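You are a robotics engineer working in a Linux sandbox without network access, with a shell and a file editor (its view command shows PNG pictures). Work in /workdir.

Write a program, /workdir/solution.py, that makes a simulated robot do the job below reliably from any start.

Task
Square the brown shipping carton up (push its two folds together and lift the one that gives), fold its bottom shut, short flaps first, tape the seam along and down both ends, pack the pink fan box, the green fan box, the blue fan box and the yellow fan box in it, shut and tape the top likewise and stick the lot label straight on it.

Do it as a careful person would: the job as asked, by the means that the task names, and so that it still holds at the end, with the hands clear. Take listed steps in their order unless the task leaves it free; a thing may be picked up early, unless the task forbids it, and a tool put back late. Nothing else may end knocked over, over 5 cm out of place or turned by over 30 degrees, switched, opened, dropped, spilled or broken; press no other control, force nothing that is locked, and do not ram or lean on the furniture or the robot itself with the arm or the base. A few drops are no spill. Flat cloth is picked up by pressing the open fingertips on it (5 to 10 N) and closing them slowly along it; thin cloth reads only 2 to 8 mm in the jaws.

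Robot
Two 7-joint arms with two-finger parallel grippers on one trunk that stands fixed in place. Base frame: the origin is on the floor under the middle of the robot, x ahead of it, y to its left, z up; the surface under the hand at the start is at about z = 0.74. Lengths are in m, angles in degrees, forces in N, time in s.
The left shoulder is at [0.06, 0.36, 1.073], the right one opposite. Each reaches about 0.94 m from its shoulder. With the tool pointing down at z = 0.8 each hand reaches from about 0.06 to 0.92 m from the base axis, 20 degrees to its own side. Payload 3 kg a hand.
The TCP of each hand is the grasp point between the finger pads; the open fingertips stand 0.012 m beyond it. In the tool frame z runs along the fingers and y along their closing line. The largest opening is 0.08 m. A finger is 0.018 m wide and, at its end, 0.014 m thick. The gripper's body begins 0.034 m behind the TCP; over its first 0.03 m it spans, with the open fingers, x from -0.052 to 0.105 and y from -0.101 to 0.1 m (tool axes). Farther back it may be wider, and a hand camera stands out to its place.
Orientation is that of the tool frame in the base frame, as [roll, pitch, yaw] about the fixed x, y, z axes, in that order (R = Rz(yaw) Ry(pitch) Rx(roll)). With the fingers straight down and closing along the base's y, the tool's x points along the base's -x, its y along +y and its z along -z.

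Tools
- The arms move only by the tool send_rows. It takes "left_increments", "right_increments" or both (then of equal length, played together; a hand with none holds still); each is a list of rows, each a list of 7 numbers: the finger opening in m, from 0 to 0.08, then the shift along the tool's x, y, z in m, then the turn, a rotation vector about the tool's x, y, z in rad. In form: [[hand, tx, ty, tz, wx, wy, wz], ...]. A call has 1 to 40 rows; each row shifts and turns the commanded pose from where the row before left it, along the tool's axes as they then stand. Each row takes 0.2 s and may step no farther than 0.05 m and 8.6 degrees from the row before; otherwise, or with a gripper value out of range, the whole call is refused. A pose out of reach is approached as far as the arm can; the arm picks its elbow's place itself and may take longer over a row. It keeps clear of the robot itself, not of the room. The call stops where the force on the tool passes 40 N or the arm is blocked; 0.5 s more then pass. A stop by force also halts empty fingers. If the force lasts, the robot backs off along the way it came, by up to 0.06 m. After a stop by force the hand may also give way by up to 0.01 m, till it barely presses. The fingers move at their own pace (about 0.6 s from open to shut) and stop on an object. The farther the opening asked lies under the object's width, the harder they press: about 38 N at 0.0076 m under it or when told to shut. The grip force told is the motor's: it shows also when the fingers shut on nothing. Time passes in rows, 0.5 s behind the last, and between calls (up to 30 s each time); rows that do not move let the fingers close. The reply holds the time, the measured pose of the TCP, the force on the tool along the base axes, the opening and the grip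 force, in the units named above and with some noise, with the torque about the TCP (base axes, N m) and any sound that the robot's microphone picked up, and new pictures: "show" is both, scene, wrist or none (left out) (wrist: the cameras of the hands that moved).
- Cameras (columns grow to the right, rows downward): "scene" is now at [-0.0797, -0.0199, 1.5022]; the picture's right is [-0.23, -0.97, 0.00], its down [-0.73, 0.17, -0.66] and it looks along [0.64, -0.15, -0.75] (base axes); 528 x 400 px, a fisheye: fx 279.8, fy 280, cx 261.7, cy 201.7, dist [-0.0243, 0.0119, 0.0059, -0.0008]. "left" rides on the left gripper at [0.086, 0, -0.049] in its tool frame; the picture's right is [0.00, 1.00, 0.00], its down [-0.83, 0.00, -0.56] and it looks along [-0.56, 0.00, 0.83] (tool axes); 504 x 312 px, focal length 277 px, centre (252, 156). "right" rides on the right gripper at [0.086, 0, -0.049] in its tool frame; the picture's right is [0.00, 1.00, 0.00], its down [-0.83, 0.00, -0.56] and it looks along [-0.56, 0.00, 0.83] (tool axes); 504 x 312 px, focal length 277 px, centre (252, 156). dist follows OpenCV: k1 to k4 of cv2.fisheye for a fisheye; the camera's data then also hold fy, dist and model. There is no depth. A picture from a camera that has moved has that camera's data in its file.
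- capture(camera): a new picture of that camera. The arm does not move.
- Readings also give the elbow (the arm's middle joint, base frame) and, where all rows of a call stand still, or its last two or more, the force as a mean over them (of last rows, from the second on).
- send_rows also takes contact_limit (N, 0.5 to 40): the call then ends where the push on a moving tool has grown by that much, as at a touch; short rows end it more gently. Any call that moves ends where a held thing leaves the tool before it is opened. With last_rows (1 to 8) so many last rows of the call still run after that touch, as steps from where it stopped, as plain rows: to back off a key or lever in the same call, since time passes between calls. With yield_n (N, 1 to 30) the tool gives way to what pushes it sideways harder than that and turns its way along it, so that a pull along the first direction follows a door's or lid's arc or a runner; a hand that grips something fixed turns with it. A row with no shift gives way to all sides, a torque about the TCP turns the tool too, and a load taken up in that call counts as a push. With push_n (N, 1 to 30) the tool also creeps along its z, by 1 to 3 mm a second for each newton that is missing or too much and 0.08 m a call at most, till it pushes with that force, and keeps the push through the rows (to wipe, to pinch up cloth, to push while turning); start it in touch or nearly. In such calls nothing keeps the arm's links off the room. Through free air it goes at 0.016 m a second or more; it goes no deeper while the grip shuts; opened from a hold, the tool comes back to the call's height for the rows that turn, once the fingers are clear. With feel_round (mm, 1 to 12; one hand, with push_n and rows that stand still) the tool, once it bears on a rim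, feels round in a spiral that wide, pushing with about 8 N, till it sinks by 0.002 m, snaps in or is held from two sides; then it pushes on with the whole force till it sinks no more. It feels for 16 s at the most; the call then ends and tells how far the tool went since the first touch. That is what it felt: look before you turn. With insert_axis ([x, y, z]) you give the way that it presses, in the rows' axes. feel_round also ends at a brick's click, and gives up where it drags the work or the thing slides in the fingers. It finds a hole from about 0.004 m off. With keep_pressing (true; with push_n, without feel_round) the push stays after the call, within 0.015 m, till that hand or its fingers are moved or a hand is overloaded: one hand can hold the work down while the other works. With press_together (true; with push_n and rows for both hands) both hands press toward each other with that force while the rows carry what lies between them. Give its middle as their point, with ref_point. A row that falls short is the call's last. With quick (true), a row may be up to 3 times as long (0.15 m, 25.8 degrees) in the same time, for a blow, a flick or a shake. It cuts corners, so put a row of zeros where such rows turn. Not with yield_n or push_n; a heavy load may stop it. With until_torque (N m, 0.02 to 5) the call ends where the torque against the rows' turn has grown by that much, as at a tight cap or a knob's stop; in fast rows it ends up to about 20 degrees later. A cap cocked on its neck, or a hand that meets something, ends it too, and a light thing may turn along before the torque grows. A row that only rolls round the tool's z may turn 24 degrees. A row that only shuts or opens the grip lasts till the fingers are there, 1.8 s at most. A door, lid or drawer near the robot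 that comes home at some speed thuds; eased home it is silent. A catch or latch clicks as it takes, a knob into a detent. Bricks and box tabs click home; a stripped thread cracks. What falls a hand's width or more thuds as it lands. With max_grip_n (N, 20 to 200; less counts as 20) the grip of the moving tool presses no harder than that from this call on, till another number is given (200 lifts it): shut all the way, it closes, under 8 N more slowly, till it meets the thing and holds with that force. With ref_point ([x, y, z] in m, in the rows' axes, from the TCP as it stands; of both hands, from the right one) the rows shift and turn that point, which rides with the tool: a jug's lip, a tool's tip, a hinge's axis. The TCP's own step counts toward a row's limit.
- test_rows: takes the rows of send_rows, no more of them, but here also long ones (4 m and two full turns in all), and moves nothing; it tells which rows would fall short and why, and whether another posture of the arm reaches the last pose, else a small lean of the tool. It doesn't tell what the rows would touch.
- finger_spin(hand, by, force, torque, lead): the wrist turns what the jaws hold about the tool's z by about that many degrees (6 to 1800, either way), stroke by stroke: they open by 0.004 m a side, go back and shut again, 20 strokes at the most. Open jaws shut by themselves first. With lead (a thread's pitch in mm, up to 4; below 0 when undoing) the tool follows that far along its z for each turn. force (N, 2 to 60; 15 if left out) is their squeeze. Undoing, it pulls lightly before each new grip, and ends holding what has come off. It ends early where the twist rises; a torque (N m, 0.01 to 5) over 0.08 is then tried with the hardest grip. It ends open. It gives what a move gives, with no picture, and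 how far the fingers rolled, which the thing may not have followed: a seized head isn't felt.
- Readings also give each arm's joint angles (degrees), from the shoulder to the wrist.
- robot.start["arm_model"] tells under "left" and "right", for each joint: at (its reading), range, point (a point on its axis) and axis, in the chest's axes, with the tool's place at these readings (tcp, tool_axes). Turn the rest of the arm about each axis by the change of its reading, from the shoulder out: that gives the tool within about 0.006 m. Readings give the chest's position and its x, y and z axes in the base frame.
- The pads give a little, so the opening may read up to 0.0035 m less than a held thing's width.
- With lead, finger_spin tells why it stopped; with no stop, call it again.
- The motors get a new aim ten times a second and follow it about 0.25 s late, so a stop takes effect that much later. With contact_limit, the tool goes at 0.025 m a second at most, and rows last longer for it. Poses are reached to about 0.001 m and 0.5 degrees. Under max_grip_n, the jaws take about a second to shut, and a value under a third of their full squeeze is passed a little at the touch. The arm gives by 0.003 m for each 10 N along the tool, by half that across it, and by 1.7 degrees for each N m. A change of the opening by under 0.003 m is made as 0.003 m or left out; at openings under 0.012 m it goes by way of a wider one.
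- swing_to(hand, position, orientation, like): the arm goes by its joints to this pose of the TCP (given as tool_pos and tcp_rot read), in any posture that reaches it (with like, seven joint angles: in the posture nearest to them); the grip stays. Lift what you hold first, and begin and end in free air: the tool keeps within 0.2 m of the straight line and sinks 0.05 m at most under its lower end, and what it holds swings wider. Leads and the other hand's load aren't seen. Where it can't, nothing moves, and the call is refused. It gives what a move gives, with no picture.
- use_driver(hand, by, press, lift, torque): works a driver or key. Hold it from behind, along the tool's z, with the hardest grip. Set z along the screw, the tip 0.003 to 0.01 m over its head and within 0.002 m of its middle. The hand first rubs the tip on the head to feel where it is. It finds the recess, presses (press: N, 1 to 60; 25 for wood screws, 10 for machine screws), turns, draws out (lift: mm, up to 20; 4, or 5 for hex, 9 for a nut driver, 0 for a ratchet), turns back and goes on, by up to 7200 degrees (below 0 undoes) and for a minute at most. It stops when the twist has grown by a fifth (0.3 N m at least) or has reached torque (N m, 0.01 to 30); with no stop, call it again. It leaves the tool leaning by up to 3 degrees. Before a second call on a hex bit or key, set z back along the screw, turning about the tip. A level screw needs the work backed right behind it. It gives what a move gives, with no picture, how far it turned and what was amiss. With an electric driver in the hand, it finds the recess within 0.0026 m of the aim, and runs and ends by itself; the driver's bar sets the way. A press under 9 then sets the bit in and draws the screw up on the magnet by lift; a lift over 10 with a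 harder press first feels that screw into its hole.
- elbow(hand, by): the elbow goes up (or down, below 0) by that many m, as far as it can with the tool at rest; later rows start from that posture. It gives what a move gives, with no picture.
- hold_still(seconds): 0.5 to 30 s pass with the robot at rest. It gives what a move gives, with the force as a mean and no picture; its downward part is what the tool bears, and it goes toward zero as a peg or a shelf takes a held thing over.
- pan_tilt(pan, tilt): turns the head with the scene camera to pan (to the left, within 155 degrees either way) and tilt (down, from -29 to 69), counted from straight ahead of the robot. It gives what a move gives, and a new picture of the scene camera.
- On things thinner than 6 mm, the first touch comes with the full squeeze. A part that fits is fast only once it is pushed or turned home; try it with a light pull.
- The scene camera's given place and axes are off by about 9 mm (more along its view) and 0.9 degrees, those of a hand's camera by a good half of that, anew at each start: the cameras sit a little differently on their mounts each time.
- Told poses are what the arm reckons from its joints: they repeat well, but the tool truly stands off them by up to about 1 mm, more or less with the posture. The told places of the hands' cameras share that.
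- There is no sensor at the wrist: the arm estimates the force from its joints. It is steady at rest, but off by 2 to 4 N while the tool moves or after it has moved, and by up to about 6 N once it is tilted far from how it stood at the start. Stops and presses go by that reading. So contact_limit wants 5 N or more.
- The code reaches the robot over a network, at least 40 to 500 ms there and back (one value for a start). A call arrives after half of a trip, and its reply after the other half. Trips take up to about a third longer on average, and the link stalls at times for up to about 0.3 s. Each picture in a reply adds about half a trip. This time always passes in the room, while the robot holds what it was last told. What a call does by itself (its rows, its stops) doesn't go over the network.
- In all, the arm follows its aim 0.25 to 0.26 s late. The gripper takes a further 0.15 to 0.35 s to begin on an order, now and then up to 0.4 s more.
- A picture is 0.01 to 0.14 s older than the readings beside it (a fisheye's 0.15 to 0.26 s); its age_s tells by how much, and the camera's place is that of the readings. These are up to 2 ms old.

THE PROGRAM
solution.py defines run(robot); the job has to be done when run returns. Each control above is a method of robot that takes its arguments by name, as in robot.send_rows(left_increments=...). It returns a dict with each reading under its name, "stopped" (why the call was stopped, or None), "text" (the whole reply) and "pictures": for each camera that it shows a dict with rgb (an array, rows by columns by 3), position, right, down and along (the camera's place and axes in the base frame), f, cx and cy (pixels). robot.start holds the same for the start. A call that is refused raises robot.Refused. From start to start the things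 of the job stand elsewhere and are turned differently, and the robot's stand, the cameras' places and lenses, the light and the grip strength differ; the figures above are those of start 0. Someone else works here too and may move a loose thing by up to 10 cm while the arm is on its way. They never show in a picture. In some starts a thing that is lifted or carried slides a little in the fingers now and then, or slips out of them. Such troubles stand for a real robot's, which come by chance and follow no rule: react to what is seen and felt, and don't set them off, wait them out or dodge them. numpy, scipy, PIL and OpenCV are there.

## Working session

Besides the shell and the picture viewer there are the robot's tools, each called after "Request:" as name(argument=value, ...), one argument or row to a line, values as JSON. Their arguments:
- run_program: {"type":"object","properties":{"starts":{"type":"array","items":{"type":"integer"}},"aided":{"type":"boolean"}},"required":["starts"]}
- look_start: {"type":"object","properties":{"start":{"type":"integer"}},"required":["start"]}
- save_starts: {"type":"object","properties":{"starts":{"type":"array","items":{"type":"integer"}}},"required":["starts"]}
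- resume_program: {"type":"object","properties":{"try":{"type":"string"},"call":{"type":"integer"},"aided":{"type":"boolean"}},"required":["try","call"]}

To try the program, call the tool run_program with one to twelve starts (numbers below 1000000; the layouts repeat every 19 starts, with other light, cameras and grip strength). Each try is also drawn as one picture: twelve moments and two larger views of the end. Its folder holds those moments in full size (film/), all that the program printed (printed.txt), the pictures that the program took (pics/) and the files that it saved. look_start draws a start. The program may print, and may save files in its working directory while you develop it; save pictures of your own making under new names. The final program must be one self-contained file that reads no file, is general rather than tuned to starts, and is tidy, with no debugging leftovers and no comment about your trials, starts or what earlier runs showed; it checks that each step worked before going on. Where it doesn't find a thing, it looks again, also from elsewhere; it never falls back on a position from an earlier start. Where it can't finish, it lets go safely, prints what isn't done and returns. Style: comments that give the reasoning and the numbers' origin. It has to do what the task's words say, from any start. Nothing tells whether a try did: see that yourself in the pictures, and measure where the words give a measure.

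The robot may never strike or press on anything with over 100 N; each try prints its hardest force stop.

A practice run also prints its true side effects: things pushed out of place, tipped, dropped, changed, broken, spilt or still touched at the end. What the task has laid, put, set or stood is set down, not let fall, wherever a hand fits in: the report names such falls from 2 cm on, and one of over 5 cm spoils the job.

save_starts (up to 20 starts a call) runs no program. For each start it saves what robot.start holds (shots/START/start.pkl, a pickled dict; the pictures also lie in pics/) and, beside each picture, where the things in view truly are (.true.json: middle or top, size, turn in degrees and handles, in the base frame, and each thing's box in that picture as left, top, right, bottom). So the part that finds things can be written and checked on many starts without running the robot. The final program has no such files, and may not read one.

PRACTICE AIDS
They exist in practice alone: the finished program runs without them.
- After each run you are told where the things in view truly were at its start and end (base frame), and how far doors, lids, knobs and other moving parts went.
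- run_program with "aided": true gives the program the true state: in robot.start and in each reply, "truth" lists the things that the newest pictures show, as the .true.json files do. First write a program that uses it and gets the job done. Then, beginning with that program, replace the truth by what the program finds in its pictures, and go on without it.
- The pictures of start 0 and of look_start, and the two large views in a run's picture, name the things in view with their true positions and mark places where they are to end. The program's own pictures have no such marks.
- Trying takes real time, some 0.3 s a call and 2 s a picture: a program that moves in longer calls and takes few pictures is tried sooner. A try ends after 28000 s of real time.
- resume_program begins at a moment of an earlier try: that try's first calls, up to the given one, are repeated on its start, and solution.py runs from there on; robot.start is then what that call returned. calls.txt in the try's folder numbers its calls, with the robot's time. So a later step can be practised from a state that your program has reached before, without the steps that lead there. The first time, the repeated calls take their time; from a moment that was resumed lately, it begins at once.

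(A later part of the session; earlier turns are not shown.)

```bash
cd /workdir && sed -n 470,923p src/g_job.py
```

```text
    def reach_long_flaps(self, angles):
        """Each hand comes from its own end. The right one goes on to its flap, and the left one's way there is given.

        The right arm swings that last piece too: rows would turn its wrist's bulge towards the left hand.
        """
        self.fetch()
        poses = {hand: on_long_flap(SIDE[hand], self.carton, self.stance, angle, off=0.02) for hand, angle in zip(HANDS, angles)}
        self.fly(**{hand: pose.moved(Z * 0.16 + heading(self.carton[2]) * 0.12 * SIDE[hand]) for hand, pose in poses.items()})
        self.fly(right=poses["right"], over=poses["right"].position[2] + 0.16)
        return [poses["left"].moved(Z * 0.1), poses["left"]]

    def release_long_flaps(self):
        """After a while under the fingers the flaps stay at about 50 degrees, low enough for one hand to press both."""
        self.rig.wait(10)
        _, e, f = axes(self.carton)
        self.rig.move(**{hand: [self.rig.aim[hand].moved(Z * 0.1 - f * 0.03 * side + e * out * side) for out in (0, 0.12)]
                         for hand, side in SIDE.items()}, step=0.015)
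        self.flaps = FOLDED
        self.measure()
        if min(self.flaps[::2]) < 60 or min(self.flaps[1::2]) < 40:
            raise Trouble("the flaps have not stayed folded")

    def fold_long_flaps(self):
        self.rig.move(left=self.reach_long_flaps((0, 0)))
        keys = [(angle,) for angle in range(0, 61, 10)] + [(angle, 0.047) for angle in (66, 75, 84)]
        self.rig.move(**{hand: self.long_flap_path(side, *keys) for hand, side in SIDE.items()}, step=0.008)
        self.release_long_flaps()

    def fold_short_top_flaps(self):
        """The boxes leave no room to overbend the short flaps. So one finger of each hand holds its short flap down
        while the other draws the far long flap over both; that flap then keeps them down.
        """
        rig = self.rig

        def corners(*keys):
            return both(at_corner, *[(self.carton, *key) for key in keys])

        self.fetch()
        self.fly(**corners((-0.08, 0.2, 0.023, -25), (-0.03, 0.1, 0.023, -25), (-0.015, 0.05, 0.023, -25)))
        self.confirm()
        short = (0, 0.05), (0.02, 0.045), (0.024, 0.03), (0.024, 0.01), (0.024, -0.008)
        rig.move(**corners(*[(*pair, 0.023, -25) for pair in short]), step=0.005)
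        rig.move(**corners(*[(0.024, -0.008, 0.023, -25 - 18 * min(1, 2 * share), 0.08 - 0.06 * share)
                             for share in np.linspace(0, 1, 16)[1:]]), loose=True)
        # The far finger, 0.034 from the near one's back, now stays put on its flap while the near one slips out.
        height, across = 0.034 * sind(43) - 0.008, 0.034 * cosd(43) + 0.023
        rig.move(**corners(*[(0.024, height, across, -43 + 36 * min(1, 1.6 * share), 0.02 + 0.044 * share, True)
                             for share in np.linspace(0, 1, 13)[1:]]), loose=True)
        rig.move(**corners((0.024, 0.004, across - 0.003, -7, 0.064, True)), step=0.003, loose=True)
        rig.wait(6)
        away = (0.024, 0.03, 0.055), (0, 0.08, 0.06), (-0.05, 0.15, 0.05), (-0.08, 0.22, 0.05)
        rig.move(**corners(*[(*key, -7, 0.064, True) for key in away]), step=0.01, loose=True)
        self.flaps = (88, 0, 88, 49)
        self.measure()
        if min(self.flaps[::2]) < 60 or self.flaps[3] < 35:
            raise Trouble("the short flaps have not stayed down")

    def fold_long_top_flaps(self):
        """The right hand presses the far flap home and so holds the carton against the push on the near one."""
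        rig, descent = self.rig, self.reach_long_flaps((0, 30))
        rig.move(right=self.long_flap_path(-1, (35,), (50,), (60,), (66, 0.05), (75, 0.05), (85, 0.05), (90, 0.05, -0.006)), step=0.008)
        rig.move(left=descent)
        keys = [(angle,) for angle in range(0, 61, 10)] + [(angle, 0.047) for angle in (66, 75, 86)]
        rig.move(left=self.long_flap_path(1, *keys), step=0.008)
        self.release_long_flaps()

    # ------------------------------------------------------------ tape

    def sight_gun(self):
        """Brings the open fingers over the gun's handle, looking on the way down, and tells if the gun has stayed put."""
        rig = self.rig
        self.fly(right=pivoting(self.gun, NOMINAL_HOLD, 0).opened(0.05).raised(0.92))
        for z, look in ((0.92, self.refit), (0.815, self.still_there)):
            spot = self.gun
            pose = pivoting(spot, NOMINAL_HOLD, 0).opened(0.05)
            rig.move(right=[pose.raised(rig.aim["right"].position[2]), pose.raised(z)])
            gun = lying("gun", GUN + Z * GUN_Z, spot)
            seen = look(gun, "right", "scene")
            self.gun = (gun if seen else self.locate("the tape gun", find_gun)).spot
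            if not seen or apart(self.gun, spot) > 0.012:
                return False
        return True

    def take_gun(self, way):
        """Grips the handle loosely, lets the gun swing nose down in the jaws along a way, grips it hard and tells if it has it."""
        rig, first = self.rig, way[0].opened(0.05)
        with contextlib.suppress(Touched, Dropped):
            rig.move(right=[first.moved(-0.04 * first.R[:, 2]), first], step=0.005, contact_limit=10)
            if 0.016 < rig.grip("right", 0, 20) < 0.028:  # the handle is 0.022 wide
                self.gun_out, self.hold, self.put_back = True, NOMINAL_HOLD, self.withdraw_gun
                rig.move(right=way[1:], step=0.012)
                if rig.grip("right", 0) > 0.016:
                    rig.move(right=rig.aim["right"].moved(Z * 0.05), step=0.015)
                    return True
        self.put_back = None
        rig.grip("right", 0.05)
        return False

    def pick_gun(self):
        """Takes the gun from its place. It fails once the gun has slipped out."""
        self.park("right")
        for _ in range(5):
            if not self.sight_gun():
                continue
            if not self.gun_out and apart(self.gun, self.gun_home) > 0.04:  # someone has given it a new place
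                self.gun_home = self.gun
            if self.take_gun([pivoting(self.gun, NOMINAL_HOLD, pitch) for pitch in np.linspace(0, NOMINAL_HOLD[0], 16)]):
                return
            if self.gun_out:
                raise Dropped("the tape gun has slipped out")
        raise Trouble("the tape gun could not be picked up")

    def shove_gun(self, gun):
        rig, (pose, shift) = self.rig, plan_shove(gun, self.table, self.blocks_around())
        self.fly(right=pose.moved(Z * 0.06))
        with contextlib.suppress(Touched):
            rig.move(right=pose, step=0.005, contact_limit=10)
            rig.move(right=pose.moved(shift), step=0.005, contact_limit=15)
        rig.move(right=rig.aim["right"].moved(-0.015 * unit(shift)), step=0.005)

    def make_way(self, gun):
        spot, tilt = plan_making_way(gun, self.carton, self.stance, self.table, self.fixed_blocks())
        passed = [rims(made_up(self.stance, self.carton + (spot - self.carton) * share).quads()) for share in (0.5, 1)]
        self.clear_away(*passed, *carrying_uses(spot, self.stance, tilt))
        self.carry_carton(spot, tilt)

    def recover_gun(self):
        """Gets a gun that has slipped out back to about its place, and the right way up."""
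        def look(views):
            return without_tape(list(self.outlooks(views)), self.carton, LEVELS[self.stance][2])

        for _ in range(8):
            pictures = look(VIEWS)
            pictures += look({"right": (find_gun_part(pictures, self.table), (-70, 10, 90))})
            gun = find_fallen_gun(pictures, find_gun_part(pictures, self.table))
            self.gun = np.append(gun.position[:2], bearing(gun.R[:, 0]))
            if gun.R[2, 2] > cosd(15) and apart(self.gun, self.gun_home) < 0.08:
                return
            try:
                way = plan_righting(gun, self.table, self.blocks_around())
            except NoRoom:
                remedy, other = (self.shove_gun, self.make_way) if on_edge(gun) else (self.make_way, self.shove_gun)
                try:
                    remedy(gun)
                except NoRoom:
                    other(gun)
                continue
            self.fly(right=way[0].opened(0.05).moved(-0.08 * way[0].R[:, 2]))
            if self.take_gun(way):
                beside = (gun.carrying(ROLLER) - axes(self.carton)[0]) @ heading(self.carton[2]) < -HALF_LENGTH - 0.06
                self.return_gun() if beside else self.withdraw_gun()
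            if not self.gun_out:
                return
        raise Trouble("the tape gun could not be brought back")

    def measure_hold(self):
        """The gun may have slid in the jaws, so the left camera sees how it sits."""
        rig, (left, right) = self.rig, showing(self.work).values()
        self.carry("right", right, over=GUN_CLEAR_Z)
        self.fly(left=[watching(1, self.carton), within_reach("left", left)])
        gun, pictures = carried("gun", GUN, rig.pose("right"), gun_holding, self.hold, (6, 0.006, 0.004)), [rig.picture("left")]
        rig.move(left=watching(1, self.carton))
        search(gun, pictures, [(self.hold[0] + turn, *self.hold[1:]) for turn in range(-20, 21, 5)], (3, 0.006, 0))
        fit([gun], pictures, (0.008, 0.005, 0.003))
        if not found(gun, 0.3):  # the tape and the roller are left out of its shape, and hide part of it from here
            raise Trouble("the tape gun does not sit in the hand as it should")
        self.hold = gun.values

    def return_gun(self):
        """Stands the gun on its nose at its place, lets it swing down flat in the loose jaws and sees how it lies."""
        rig, hold = self.rig, self.hold
        upright = pivoting(self.gun_home, hold, hold[0])
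        self.carry("right", upright.moved(Z * 0.035), over=GUN_CLEAR_Z)
        with contextlib.suppress(Touched):  # a gun that has drooped meets the table sooner
            rig.move(right=upright.moved(Z * 0.002), step=0.004, contact_limit=10)
        rig.grip("right", 0, 20)
        rig.move(right=[pivoting(self.gun_home, hold, pitch) for pitch in np.linspace(hold[0], 0, 16)[1:]], step=0.012, loose=True)
        rig.grip("right", 0.05)
        self.put_back = None
        self.rise("right", to=0.92)
        gun = lying("gun", GUN + Z * GUN_Z, self.gun_home)
        self.gun_out = not (self.refit(gun, "right", "scene") and apart(gun.spot, self.gun_home) < 0.03)
        self.gun = gun.spot
        self.rise("right")

    def withdraw_gun(self):
        """From anywhere: the gun goes home high up once the left hand is out of the way."""
        if self.rig.opening("right") > 0.016:
            self.rig.grip("right", 0)
            self.rise("right", to=GUN_CLEAR_Z)
            if self.rig.aim["left"].position[2] < 1.05:
                with contextlib.suppress(Trouble):
                    self.release_carton(0.08)  # flaps without tape spring up by 0.06
            self.return_gun()

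    def follow_carton(self, *cameras):
        """The empty carton sways or slides under the hands, and the tape takes only within 0.012 of the seam."""
        carton = lying("card", SHUT_CARTON + Z * LEVELS[self.stance][2], self.carton)
        pictures = [self.rig.picture(name) for name in cameras]
        search(carton, pictures, [carton.values], (0.008, 0.008, 4))
        fit([carton], pictures, (0.01, 0.005, 0.003))
        if not found(carton, 0.35) or apart(carton.spot, self.carton) > 0.045:  # the gun hides much of it
            raise Trouble("the carton is not where it was")
        self.carton = carton.spot

    def hold_carton(self, along):
        """The left hand presses the long flaps down with about 19 N.

        It first swings into a posture whose wrist bulges away from the gun; a swing sags, so that is done beside the carton.
        """
        holder = partial(holding, self.carton, self.stance, along)
        self.fly(left=[holder(47, 0.025).moved(-axes(self.carton)[2] * out) for out in (0.13, 0)], over=TABLE, wrist=-175)
        self.rig.move(left=[*map(holder, (47, 54, 62, 70, 80, 90)), holder(90, -0.012)], step=0.004, turn=2)
        if self.rig.pose("left").position[2] > holder(90, 0.004).position[2]:
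            raise Trouble("the long flaps do not lie flat")
        self.follow_carton(*HANDS)

    def release_carton(self, height=0.02):
        """Straight towards the robot at first, which keeps the hand's camera 0.02 from the gun."""
        lifted = self.rig.aim["left"].raised(LEVELS[self.stance][2] + 0.015 + height)
        self.rig.move(left=[lifted, lifted.moved(Z * 0.005 - axes(self.carton)[2] * 0.13)], step=0.02)
        self.glide(left=standing_by(self.carton, self.stance), step=0.02)

    def start_strip(self, turn, held_at):
        """The left hand holds the flaps and the carton while the roller climbs an end and comes down on the seam.

        The climb works the handle out of the jaws by up to 0.015, so the roller is lowered till tape is heard coming off.
        """
        rig, hold = self.rig, self.hold
        rig.lift_elbow("right")
        self.hold_carton(held_at)
        spot = shifted(self.carton, 0, 0, turn)
        rig.move(right=[rolling(spot, self.stance, hold, *key) for key in ((0.18, 0, -78), (0.17, -0.05, -83))], step=0.008)
        rig.move(right=up_the_end(spot, self.stance, hold, rig.readings["right_finger_force"]), step=0.003, turn=2)
        for slide in np.arange(0.017, -0.008, -0.003):
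            self.hold = hold - np.array([0, slide, 0])
            rig.move(right=rolling(spot, self.stance, self.hold, 0.11, ON_SEAM, STEEP, 4), step=0.004)
            if "rip" in rig.readings["heard"]:
                return self.release_carton()
        self.hold = hold
        raise Trouble("the tape does not stick")

    def tape_from_left(self):
        """Up the left end and along the seam; lifting the gun then tears the tape on its blade."""
        rig = self.rig
        rig.move(right=gun_approach(self.carton, self.stance, self.hold), step=0.03)
        self.start_strip(0, -0.075)
        self.follow_carton("right")
        gun, way = partial(rolling, self.carton, self.stance, self.hold), np.linspace((0.105, STEEP), (-0.115, -55), 10)
        rig.move(right=[gun(along, ON_SEAM, pitch, 5.8) for along, pitch in way], step=0.008)
        rig.move(right=gun(-0.17, 0.08, -55), step=0.008)
        self.flaps = SHUT

    def tape_from_right(self):
        """Up the right end and lapped over the first strip."""
        rig, turning = self.rig, gun_turning(self.carton, self.stance, self.hold)
        beside = rolling(shifted(self.carton, 0, 0, 180), self.stance, self.hold, 0.18, 0, -80)
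        rig.move(right=[gun_approach(self.carton, self.stance, self.hold)[0], *turning, beside], step=0.02)
        self.start_strip(180, 0.06)
        gun = partial(rolling, shifted(self.carton, 0, 0, 180), self.stance, self.hold)
        rig.move(right=[gun(0.105, ON_SEAM, STEEP, 5.8), gun(0.08, ON_SEAM, STEEP, 5.8), gun(0.085, 0.1, STEEP)], step=0.008)
        rig.move(right=turning[::-1], step=0.02)

    def tape(self):
        """Tapes till nothing is bare. The tape should run 0.06 down the ends; if after five goes it does not, 0.04 will do."""
        for leg in (0.06,) * 5 + (0.04,) * 3:
            if self.gun_out:
                self.recover_gun()
                self.measure()
            bare = bare_parts(self.carton, LEVELS[self.stance][2], leg, self.pictures)
            if not bare and not self.gun_out:
                return
            self.fetch()
            self.pick_gun()
            self.measure_hold()
            for strip, needed in ((self.tape_from_left, bare - {"right end"}), (self.tape_from_right, "right end" in bare)):
                if not needed:
                    continue
                if self.hold[1] < -0.139 or not 75 < self.hold[0] < 95:  # the handle, which ends at -0.152, has worked loose
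                    break
                self.confirm()
                self.fly(left=standing_by(self.carton, self.stance))
                strip()
                self.measure_hold()
            self.return_gun()
            self.measure()
        raise Trouble("the tape does not stick")

    # ------------------------------------------------------------ packing

    def packed(self):
        """The colours that the left hand sees inside the carton, from above it."""
        self.fly(left=inside(self.carton, 1.02, 0, opening=0.08))
        picture = self.rig.picture("left")
        floor = grid(self.carton, np.arange(-0.115, 0.116, 0.005), np.arange(-0.08, 0.081, 0.005), 0.785)
        # A box's top covers 230 of these points; print and shadows take up to half of them.
        return [colour for colour in BOX_COLOURS if picture.sample(picture.mask(colour) * picture.clear, floor).sum() > 40]

    def pack(self, colour):
        """The first two boxes go to the ends, the others between them."""
        for _ in range(7):
            if self.offered == colour and colour in self.packed():  # it may have got there in spite of trouble
                self.boxes.pop(colour, None)
                return self.measure()
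            self.fetch()
            self.locate_boxes()
            try:
                grip = self.pick_box(colour, lambda spot: plan_grip(spot, PACKING_GRIPS, self.blocks_around(colour)))
                self.offered = colour
                self.lay_in(colour, grip, *PLACES[-len(self.boxes)])
            except NoRoom:
                self.move_box(colour, rims(self.carton_shape().quads()))
            except Dropped:
                self.put_back = None
        raise Trouble(f"the {colour} fan box could not be packed")

    def lay_in(self, colour, grip, side, along, pushed_to):
        rig = self.rig

        def at(z, along, roll=0, opening=0.0, across=0.027):
            return inside(self.carton, z, side * along, across, side * roll, opening)

        self.carry_box(at(0.99, 0))
        box = carried(colour, FAN_BOX, rig.pose("left"), box_holding, (grip[1], grip[3], 0), (0.01, 0.005, 8))
        fit([box], [rig.picture("left")])
        # Box and hand share the 0.17 between the long walls only if it is held 0.009 to 0.045 beyond its middle.
        if found(box) and not (0.011 < box.values[0] < 0.043 and abs(box.values[2]) < 12):
            return self.put_back()
        # The hand's body is nearly as long as the carton, so it gets off the middle only by leaning.
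        rig.move(left=[at(z, 0.014, 13) for z in (0.88, 0.84)], step=0.012)
        for along in (along, along - 0.006):  # a finger that lands on a packed box tries again nearer to the middle
            with contextlib.suppress(Touched):
                rig.move(left=[at(0.825, along, 13), at(0.783, along, 13)], step=0.005, contact_limit=10)
            if rig.pose("left").position[2] < 0.798:
                break
        rig.move(left=rig.pose("left").opened(0))  # this takes the wrist off a flap that it may have come to rest on
        rig.grip("left", 0.058)
        self.put_back = None
        rig.move(left=[at(0.815, along - 0.005, 13, 0.058), at(0.83, 0, 0, 0.058)], step=0.008)
        if pushed_to:  # the fingers go down shut beside the box and push it by opening
            opening = min(0.08, 2 * pushed_to)
            first, last = along - 0.039, pushed_to - 0.014 - opening / 2
            rig.grip("left", 0)
            with contextlib.suppress(Touched):
                rig.move(left=[at(0.82, first), at(0.777, first, across=0.024)], step=0.005, contact_limit=10)
                shares = *np.linspace(0.1, 1, 10), 1, 1
                rig.move(left=[at(0.777, first + (last - first) * share, 0, opening * share, 0.024) for share in shares], loose=True)
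            rig.move(left=at(0.8, last - 0.006, 0, opening - 0.01), step=0.01, loose=True)
        rig.move(left=at(1.0, 0, 0, None), step=0.03)

    # ------------------------------------------------------------ the label

    def sight_label(self):
        """Looks at the label from where the left hand is, and tells if it lies where it was thought to."""
        spot, label = self.label, lying("white", LABEL, self.label)
        seen = self.refit(label, "left", "scene")
        self.label = aligned((label if seen else self.locate("the label", find_label)).spot, spot)
        return seen and apart(self.label, spot) < 0.012

    def peel_label(self):
        """Slides the carton aside if need be, pinches the label's loose end and peels it off the feeder."""
        rig = self.rig
        for _ in range(4):
            self.park("right")
            self.fly(left=gaze(np.append(self.label[:2], LABEL_Z), self.label[2], 0.34, 15))
            if not self.sight_label():
                continue
            goal = plan_labelling(self.carton, self.label, self.table, self.fixed_blocks())
            if goal is not self.carton:
                self.drag(goal, LEVELS[UPRIGHT][2] - 0.003)
            self.park("right")
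            before = peeling(self.label, -0.035, 0.04)
            self.fly(left=[before.moved(Z * 0.12), before.moved(Z * 0.03)])
            if self.sight_label():
                break
        else:
            raise Trouble("the label does not stay in its place")
        rig.move(left=[peeling(self.label, pulled, 0.04) for pulled in (-0.035, 0)], step=0.005, contact_limit=16)
        rig.grip("left", 0)
        rig.move(left=[peeling(self.label, pulled) for pulled in (0.02, 0.06, 0.115)], step=0.004)
        rig.move(left=rig.aim["left"].moved(Z * 0.06 - heading(self.label[2]) * 0.03), step=0.01)
        self.park("left")
        left_behind = lying("white", LABEL, self.label)
        fit([left_behind], [rig.picture("scene")])
        if found(left_behind):
            raise Trouble("the label has stayed on the feeder")
        self.label_on = "hand"

    def lay_label(self):
        """The left hand lays the hanging end on and pays the label out; the right one holds that end down."""
        rig, lay, dab = self.rig, partial(laying, self.carton), partial(dabbing, self.carton)
        self.fly(left=lay(0, 0.181), right=dab(-0.1, 0.1))
        self.confirm()
        rig.move(left=lay(0, 0.096), step=0.02)
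        # The fingertips stay 0.099, the label's free length, from where its end has come down.
        way = (-0.0105, 0.0874), (-0.001, 0.076), (0.007, 0.0655), (0.0145, 0.055), (0.021, 0.045), (0.026, 0.032), (0.031, 0.028)
        rig.move(left=[lay(*key) for key in way], step=0.004)
        rig.move(right=[dab(-0.08, 0.04), dab(-0.052, 0.012)], step=0.02)
        rig.move(right=[dab(-0.052, -0.003), dab(-0.052, 0.005), dab(-0.03, 0.005), dab(-0.03, -0.003)], step=0.003)
        rig.grip("left", 0.014)
        self.label_on = "carton"
        rig.move(left=[lay(0.055, 0.028, 0.014), lay(0.09, 0.03, 0.014)], step=0.003)
        rig.move(left=lay(0.2, 0.15, 0.014))

    def stick_label(self):
        rig = self.rig
        if self.label_on == "feeder":
            self.peel_label()
        if self.label_on == "hand":
            self.lay_label()
        else:
            self.fly(right=dabbing(self.carton, -0.03, 0.03))
        for along in (-0.01, 0.01, 0.03, 0.045):
            rig.move(right=[rig.aim["right"].moved(Z * 0.015), *[dabbing(self.carton, along, z) for z in (0.012, -0.003)]], step=0.005)
        self.measure()
        label = lying("white", LABEL + Z * (LEVELS[UPRIGHT][2] - LABEL_Z), shifted(self.carton, 0, -LABEL_ACROSS))
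        fit([label], self.pictures)
        if not found(label) or abs(label.spot[2] - self.carton[2]) > 5:
            raise Trouble("the label does not lie straight on the carton")

    def attempt(self, step):
        """Does a step; after trouble the hands let go, the carton is looked at anew and the step is begun again."""
        for tries_left in (3, 2, 1, 0):
            try:
                if tries_left < 3 and self.carton is not None:
                    self.measure()
                return step()
            except Trouble as trouble:
                self.let_go()
                if not tries_left:
                    raise
                print(f"Trying again because {trouble}.")

    def steps(self):
        return [("look at the table", self.survey), ("square the carton up", self.square_up),
                ("stand it bottom up", partial(self.turn, TURNS[0])), ("fold the short bottom flaps", self.fold_short_flaps),
                ("fold the long bottom flaps", self.fold_long_flaps), ("tape the bottom", self.tape),
                ("lay it on its side", partial(self.turn, TURNS[1])), ("stand it upright", partial(self.turn, TURNS[2])),
                *[(f"pack the {colour} fan box", partial(self.pack, colour)) for colour in BOX_COLOURS],
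                ("fold the short top flaps", self.fold_short_top_flaps), ("fold the long top flaps", self.fold_long_top_flaps),
                ("tape the top", self.tape), ("stick the label on", self.stick_label),
                ("clear the hands", partial(self.park, *HANDS))]


def run(robot):
    job = Job(robot)
    steps = job.steps()
    for i, (_, step) in enumerate(steps):
        try:
            job.attempt(step)
        except Trouble as trouble:
            print(f"Stopped because {trouble}. Not done: " + "; ".join(name for name, _ in steps[i:]) + ".")
            return
```

```bash
cd /workdir && cat src/e_poses.py
```

```text
# ---------------------------------------------------------------- the hands' poses for each piece of work
# In these, `side` is +1 for the left hand or end and -1 for the right one. A finger's edge is 0.009 from its middle.

EDGE = 0.009
CLEAR_Z = 1.1  # hands swing about above the leaflet and the carton's tallest stance, both about 1.01
GUN_CLEAR_Z = 1.3  # the gun hangs 0.27 under its hand
PARK = {"left": Pose(np.array([0.40, 0.40, 1.14]), down(-50)), "right": Pose(np.array([0.36, -0.58, 1.16]), down(40))}


def gaze(target, yaw, distance, lean=0):
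    """Turns the hand's camera, which looks 34 degrees off the fingers, on a point."""
    R = down(yaw, lean)
    return Pose(target - distance * leaning(heading(yaw), 34 + lean) - R @ [0.086, 0, -0.049], R, 0.08)


def watching(side, spot, height=0.87):
    """Sees the carton, top and end wall, from beyond one end, and leaves the head its view."""
    return gaze(np.append(spot[:2], height), spot[2] + 90 + 90 * side, 0.42, 8)


def dragging(start, goal, share, height, offset=(0, 0)):
    """Both hands' shut fingers on a carton that is dragged, about a point off its middle; they are abreast half way.

    The left hand leans for more reach, and the right one turns its thin side to it.
    """
    middle = axes(shifted(start + (goal - start) * share, *offset), height)[0]
    across = 80 + (goal[2] - start[2]) * (share - 0.5)
    left, right = (middle + side * 0.09 * heading(across) for side in (1, -1))
    away = heading(bearing(left - SHOULDER["left"]))
    return {"left": tip_at(left, frame(leaning(away, 20), away), 0.0, -EDGE), "right": tip_at(right, down(across), 0.0)}


def at_fold(side, spot, along, height, lean, flank):
    """A point of the fingers' flank (x, z in the tool's frame) at a fold of the carton; the hand leans to the left."""
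    middle, e, f = axes(spot, height)
    R = frame(leaning(-e, lean), side * e)
    return Pose(middle + e * along - f * 0.015 - R @ [flank[0], 0, flank[1]], R, 0.04)


END_WALL, RAISED = 0.17, 72  # up to this angle of the end walls the left fingertips have room at the lower fold


def lower_wall(angle):
    """How far along the flat carton's e the lower wall's middle lies once the end walls stand at an angle."""
    return 0.0815 - END_WALL * (1 - cosd(min(angle, RAISED)))


def leaning_over(spot, angle, radius=0.1695):
    """The right hand on the tube's upper right edge, with the end walls at an angle; `spot` is the flat carton's.

    The fingers just touch at a radius of 0.1745 round the lower right edge; less presses the tube onto the table.
    """
    along = lower_wall(RAISED) - 0.12 - radius * cosd(angle - 4)
    return at_fold(-1, spot, along, TABLE + BOARD + radius * sind(angle - 4), 30, (0, 0))


def raising(side, spot, angle, squeeze, up=0.0):
    """The right fold goes straight up while the left hand follows the other; beyond RAISED it goes over to the left.

    From 40 degrees on the hands lean: the left one stays clear of its wall, the right one comes to rest on its edge.
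    Past 81 degrees the left hand backs off, but still keeps the tube from sliding away.
    """
    lean = min(30, max(0, angle - 40))
    if side > 0:
        along = lower_wall(angle) + 0.1225 + 0.0014 * max(0, angle - 81)
        # Leaning fingertips that rub on the table dig in, so they rise by 0.002 once the wall gives them a hold.
        height = np.interp(angle, (20, 40), (0.7415, 0.7435)) + 2 * EDGE * sind(0.8 * lean)
        pose = at_fold(1, spot, along, height, 0.8 * lean, (-EDGE, 0.012))
    elif angle <= RAISED:
        pose = at_fold(-1, spot, -0.2055, max(0.7535, 0.7475 + END_WALL * sind(angle)), lean, (-EDGE, 0))
    else:
        pose = leaning_over(spot, angle, np.interp(angle, (82, 102), (0.179, 0.1695)))  # pressed sooner, the fold jams
    return pose.moved(Z * up - side * squeeze * heading(spot[2]))


def at_end(side, point, azimuth, roll, half, tilt=6):
    """Fingertips against an end wall, `half` from the middle. Rolling from -90 to 0 turns the near side up.

    The left hand lags by 15 degrees, which lifts the far end of its body over the label feeder.
    """
    e = heading(azimuth)
    up = rot(e, roll - 15 * (side > 0)) @ Z
    tilt *= cosd(roll)
    R = frame(-side * e * cosd(tilt) - up * sind(tilt), up)
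    return tip_at(point + side * e * half + up * EDGE, R, 0.02, EDGE)


class Turn(NamedTuple):
    """A quarter turn: the grip (towards the robot, up) from the carton's middle, and how far beyond the work spot it lands."""
    before: Stance
    after: Stance
    grip: tuple
    beyond: float
    tilt: float  # the hands rise to this as they set the carton down, to keep the wrists off the table's things


TURNS = (Turn(TUBE, BOTTOM_UP, (0.02, 0.061), 0, 6), Turn(BOTTOM_UP, ON_SIDE, (0.02, 0.0235), 0.043, 6),
         Turn(ON_SIDE, UPRIGHT, (0.028, 0.058), 0, 25))
TURN_Z = 1.02  # the carton's far corner swings 0.22 under the grip
CLASPED, CARRY_UP = 0.1175, 0.025  # the fingertips' distance and height from the middle of a carton that they carry


def landing(turn, work):
    return np.append(work[:2] + axes(work)[2][:2] * turn.beyond, work[2])


def turn_grips(turn, start, goal):
    near, up = turn.grip
    return (axes(start, turn.before.height + up)[0] - axes(start)[2] * near,
            axes(goal, turn.after.height + near + 0.0005)[0] + axes(goal)[2] * up)


# Heights of the short flaps' hinges, of the long flaps' hinges and of the shut flaps' face.
LEVELS = {BOTTOM_UP: (0.923, 0.927, 0.929), UPRIGHT: (0.841, 0.843, 0.845)}
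HINGE_ALONG, HINGE_ACROSS = 0.122, 0.087


def inside(spot, z, along, across=0.027, roll=0, opening=None):
    """Fingers down, closing along the seam. At 0.027 across, camera and body just fit between the long flaps."""
    middle, e, f = axes(spot, z)
    return Pose(middle + e * along + f * across, frame(leaning(e, roll), -f), opening)


def on_short_flap(side, spot, inward, height):
    """The back of the inner finger, 0.054 from the TCP, inside and above a short bottom flap's hinge."""
    return inside(spot, LEVELS[BOTTOM_UP][0] + height + 0.012, side * (HINGE_ALONG - inward + 0.054), opening=0.08)


def at_corner(side, spot, inward, height, across, roll, opening=0.08, far=False):
    """From beyond an end, one finger on the short top flap (the near one, or the far one's pad), one by the far flap."""
    middle, e, f = axes(spot, LEVELS[UPRIGHT][0] + height)
    up = rot(e, roll) @ Z
    R = frame(-side * e * cosd(20) - up * sind(20), up)
    finger = (opening / 2 if far else -opening / 2 - 0.014) * np.sign(R[:, 1] @ f)
    return tip_at(middle + side * e * (HINGE_ALONG - inward) + f * across, R, opening, -EDGE, finger)


def on_long_flap(side, spot, stance, angle, radius=0.062, off=0.0):
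    """Fingertips on a long flap that stands at an angle: the left hand has the near one, the right hand the far one.

    Each hand keeps to its own side, for the arms to pass, and they lean apart as their fingertips come together.
    """
    middle, e, f = axes(spot, LEVELS[stance][1])
    inward = side * f
    normal = Z * sind(angle) - inward * cosd(angle)
    tip = middle + side * e * 0.025 - inward * HINGE_ACROSS + (inward * sind(angle) + Z * cosd(angle)) * radius
    R = rot(normal, 15 * cosd(angle)) @ frame(leaning(inward, min(25, 5 + angle / 3)), -inward)
    return tip_at(tip + normal * (0.002 + off), R, 0.06, -EDGE if angle < 65 else EDGE)


def holding(spot, stance, along, angle, off=0.0):
    """The left hand astride the seam, leaning out of the gun's way, a finger on each long flap as these stand at an angle.

    Fingers that had to slide on the flaps would jam them like an arch or drag the carton along. So the hand turns and
    shuts to keep each finger on one point of its flap, 0.074 from the hinge and 0.023 before or behind the hand's middle.
    """
    across = HINGE_ACROSS - 0.074 * sind(angle)
    middle, e, _ = axes(spot, LEVELS[stance][2] + 0.074 * cosd(angle) + off)
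    away = -heading(spot[2] + bearing((across, 0.023)))
    return tip_at(middle + e * along, frame(leaning(away, 40), away), min(0.08, 2 * math.hypot(across, 0.023)), -EDGE)


def standing_by(spot, stance):
    """Where the left hand waits while the gun passes. It leans in line with its arm, for an unmistakable posture."""
    middle, e, f = axes(spot, LEVELS[stance][2] + 0.06)
    point = middle + e * 0.02 - f * 0.18
    away = heading(bearing(point - SHOULDER["left"]))
    return tip_at(point, frame(leaning(away, 28), away), 0.08, -EDGE)


# The jaws hold the gun's handle; a `hold` is the gun's pitch in them and the TCP's x and z in the gun's frame.
NOMINAL_HOLD = (85, -0.1255, 0)  # the handle's tail then just swings past the palm
NOSE, ROLLER, ROLLER_RADIUS = np.array([0.1535, -0.017, -0.029]), np.array([0.1415, -0.0505, 0]), 0.012
# The tape sticks under 4 N, but the handle pries the jaws open at 0.032 N m per N of grip. Going up an end, the gun's
# weight helps, the more the farther it leans over the carton; going down, it would hinder. So each end gets a strip that
# starts low on it. CLIMB has the roller's depths, the leans at which the gun's side plate clears the edge, and shares of
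# the angle by which the hand turns against the gun. That keeps growing, as pried jaws press only while they open.
CLIMB = (0.051, 11.5, 0.3), (0.051, 11.5, 0.6), (0.042, 14.3, 0.85), (0.035, 16.8, 0.92), (0.025, 20, 0.97), (0.008, 21, 1)
STEEP = -70  # the gun's pitch at the corner
ON_SEAM = ROLLER_RADIUS - 0.004  # the flaps give by about this much


def gun_holding(hold):
    return Pose(np.array([hold[1], -0.017, hold[2]]), rot(Y, -hold[0]) @ down(0), 0.0)


def pivoting(spot, hold, pitch):
    """The hand on the handle while the gun, nose on the table, is pitched up and turns in the loose jaws.

    Part of the turn comes from leaning the hand, which saves reach; but the more the gun then leans, the more it droops.
    """
    def hand(pitch, share):
        lean, lever = max(0, pitch - 15) * share, gun_holding(hold).position - NOSE
        return Pose(place(rot(Y, pitch - lean) @ lever + NOSE + Z * GUN_Z, spot), down(spot[2], lean), 0.0)

    shares = np.arange(0.2, 0.55, 0.05)
    return hand(pitch, next((s for s in shares if posture("right", *hand(hold[0], s).moved(Z * 0.06)[:2])[1] >= 4), shares[-1]))


def rolling(spot, stance, hold, along, height, pitch, push=0):
    """The gun's roller at a place by the seam, pressing down with `push`. At a pitch of 0 its nose points along e."""
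    middle, e, f = axes(spot, LEVELS[stance][2] + height)
    gun, hand = rot(f, pitch) @ np.column_stack([e, Z, f]), gun_holding(hold)
    lever = gun @ (ROLLER - hand.position)
    # Measured give in m per N: the arm's and the card's, and the wrist's across the long lever of the gun.
    soft = np.cross(f, unit(lever))
    return Pose(middle + e * along - lever - push * (0.0007 * Z + 0.0029 * soft * soft[2]), gun @ hand.R, 0.0)


def righting(gun, pitch):
    """The hand's way from a fallen gun's handle, gripped at a pitch, till the gun stands on its nose, leaning to the shoulder."""
    def nose_height(R):
        return -NOSE[2] * abs(R[2, 2]) + ROLLER_RADIUS * math.hypot(*R[2, :2])

    start, way = Pose(gun.carrying(ROLLER), gun.R, 0.0), []
    leaning_back = rot(heading(bearing(SHOULDER["right"] - start.position) + 90), 15)
    upright = start._replace(R=leaning_back @ rot(Z, bearing(gun.R[:, 1]) - 90) @ rot(Y, 90))
    for share in np.linspace(0, 1, 16):
        R, hand = between(start, upright, share).R, gun_holding((pitch + (NOMINAL_HOLD[0] - pitch) * share, *NOMINAL_HOLD[1:]))
        position = start.position + Z * (nose_height(R) - nose_height(gun.R)) + R @ (hand.position - ROLLER)
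        way.append(Pose(np.maximum(position, (0, -1, TABLE + 0.022)), R @ hand.R, 0.0))
    return way


def showing(work):
    """The gun hangs low over the open table beyond the right end; the left camera looks along its plate, which then hides nothing."""
    nose = np.array([work[0] + 0.16, work[1] - 0.29, 35])
    return {"left": gaze(axes(shifted(nose, -0.055), 0.92)[0], nose[2] - 90, 0.38, 29),
            "right": pivoting(shifted(nose, *-NOSE[:2]), NOMINAL_HOLD, NOMINAL_HOLD[0]).moved(Z * 0.05)}


def gun_approach(spot, stance, hold):
    """From the right, over the raised flaps, to beside the left end.

    It passes nearer the robot, to stay in reach, and ends farther from it, to let the left hand in.
    """
    way = (-0.27, 0.06, -75, -0.07), (-0.15, 0.08, -55, 0.06), (0, 0.08, -55, 0), (0.17, 0.075, -60, 0), (0.19, 0.01, -72, -0.07)
    return [rolling(spot, stance, hold, *key).moved(-nearer * axes(spot)[2]) for *key, nearer in way]


def gun_turning(spot, stance, hold):
    """The gun hangs beyond the right end and turns half round, the way that the wrist's last joint allows."""
    return [rolling(shifted(spot, -0.2, 0, turn), stance, hold, 0, 0.06, -85) for turn in (0, 90, 180)]


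def up_the_end(spot, stance, hold, grip):
    """The roller's way up the end at the spot's head, which gives by 0.003, and over the seam.

    4 N take 3 degrees of the wrist's give, and a grip of 21 N has to be pried by 17 degrees more. At the top the push is
    eased and the roller lifted, since pried jaws would leave it behind the edge.
    """
    gun, most = partial(rolling, spot, stance, hold), np.interp(grip, (21, 25, 36), (22, 16, 9))
    path = []
    for depth, lean, share in (*CLIMB, (*CLIMB[-1][:2], 0)):
        pose = gun(HALF_LENGTH + ROLLER_RADIUS - 0.003, -depth, lean - 90)
        path.append(pose._replace(R=rot(axes(spot)[2], -most * share) @ pose.R))
    return [*path, gun(0.137, 0.012, STEEP), gun(0.128, 0.026, STEEP), gun(0.11, 0.026, STEEP)]


# A `grip` on a fan box: camera at its tail (0) or head (180), TCP beyond its middle, lean, TCP's height.
PACKING_GRIPS = [(flip, 0.018, 0, 0.771) for flip in (0, 180)]
OTHER_GRIPS = [(flip, offset, lean, z) for lean in (0, 12, -12, 24, -24) for z in (0.771, 0.776)
               for offset in (0.016, -0.016, 0.034, -0.034) for flip in (0, 180)]


def on_box(spot, grip):
    flip, offset, lean, z = grip
    return Pose(np.append(spot[:2], z) + heading(spot[2] + flip) * offset, down(spot[2] + flip, lean), 0.066)


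def box_holding(values):
    """The hand in a box's frame: the TCP beyond its middle, the TCP's height, and how far the box has tilted."""
    return on_box((0, 0, 0), (0, values[0], values[2], values[1]))


def with_label(tip, direction, slope, opening):
    """Fingers along a direction and sloping down, one above and one below the label; the camera is on their right."""
    return tip_at(tip, frame(leaning(direction, 90 - slope), np.cross(direction, Z)), opening)


def peeling(label, pulled, opening=0.0):
    """Pinches the label 0.015 in from its loose end and peels it at 50 degrees; `pulled` is below 0 on the way in."""
    middle, u, _ = axes(label, LABEL_Z + 0.006)
    way = u if pulled < 0 else u * (1 - cosd(50)) + Z * sind(50)
    return with_label(middle - u * (LABEL_HALF[0] - 0.015) + way * pulled, u, 36 + min(6, max(0, pulled * 400)), opening)


LABEL_ACROSS = 0.043  # the middle of the far top flap, where the leaflet shows the label


def laying(spot, along, height, opening=0.0):
    middle, e, f = axes(spot, LEVELS[UPRIGHT][2] + height)
    return with_label(middle + f * LABEL_ACROSS + e * along, -e, 55, opening)


def dabbing(spot, along, height):
    middle, e, f = axes(spot, LEVELS[UPRIGHT][2] + height)
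    return tip_at(middle + f * LABEL_ACROSS + e * along, frame(leaning(e, 25), -e), 0.03, EDGE)
```

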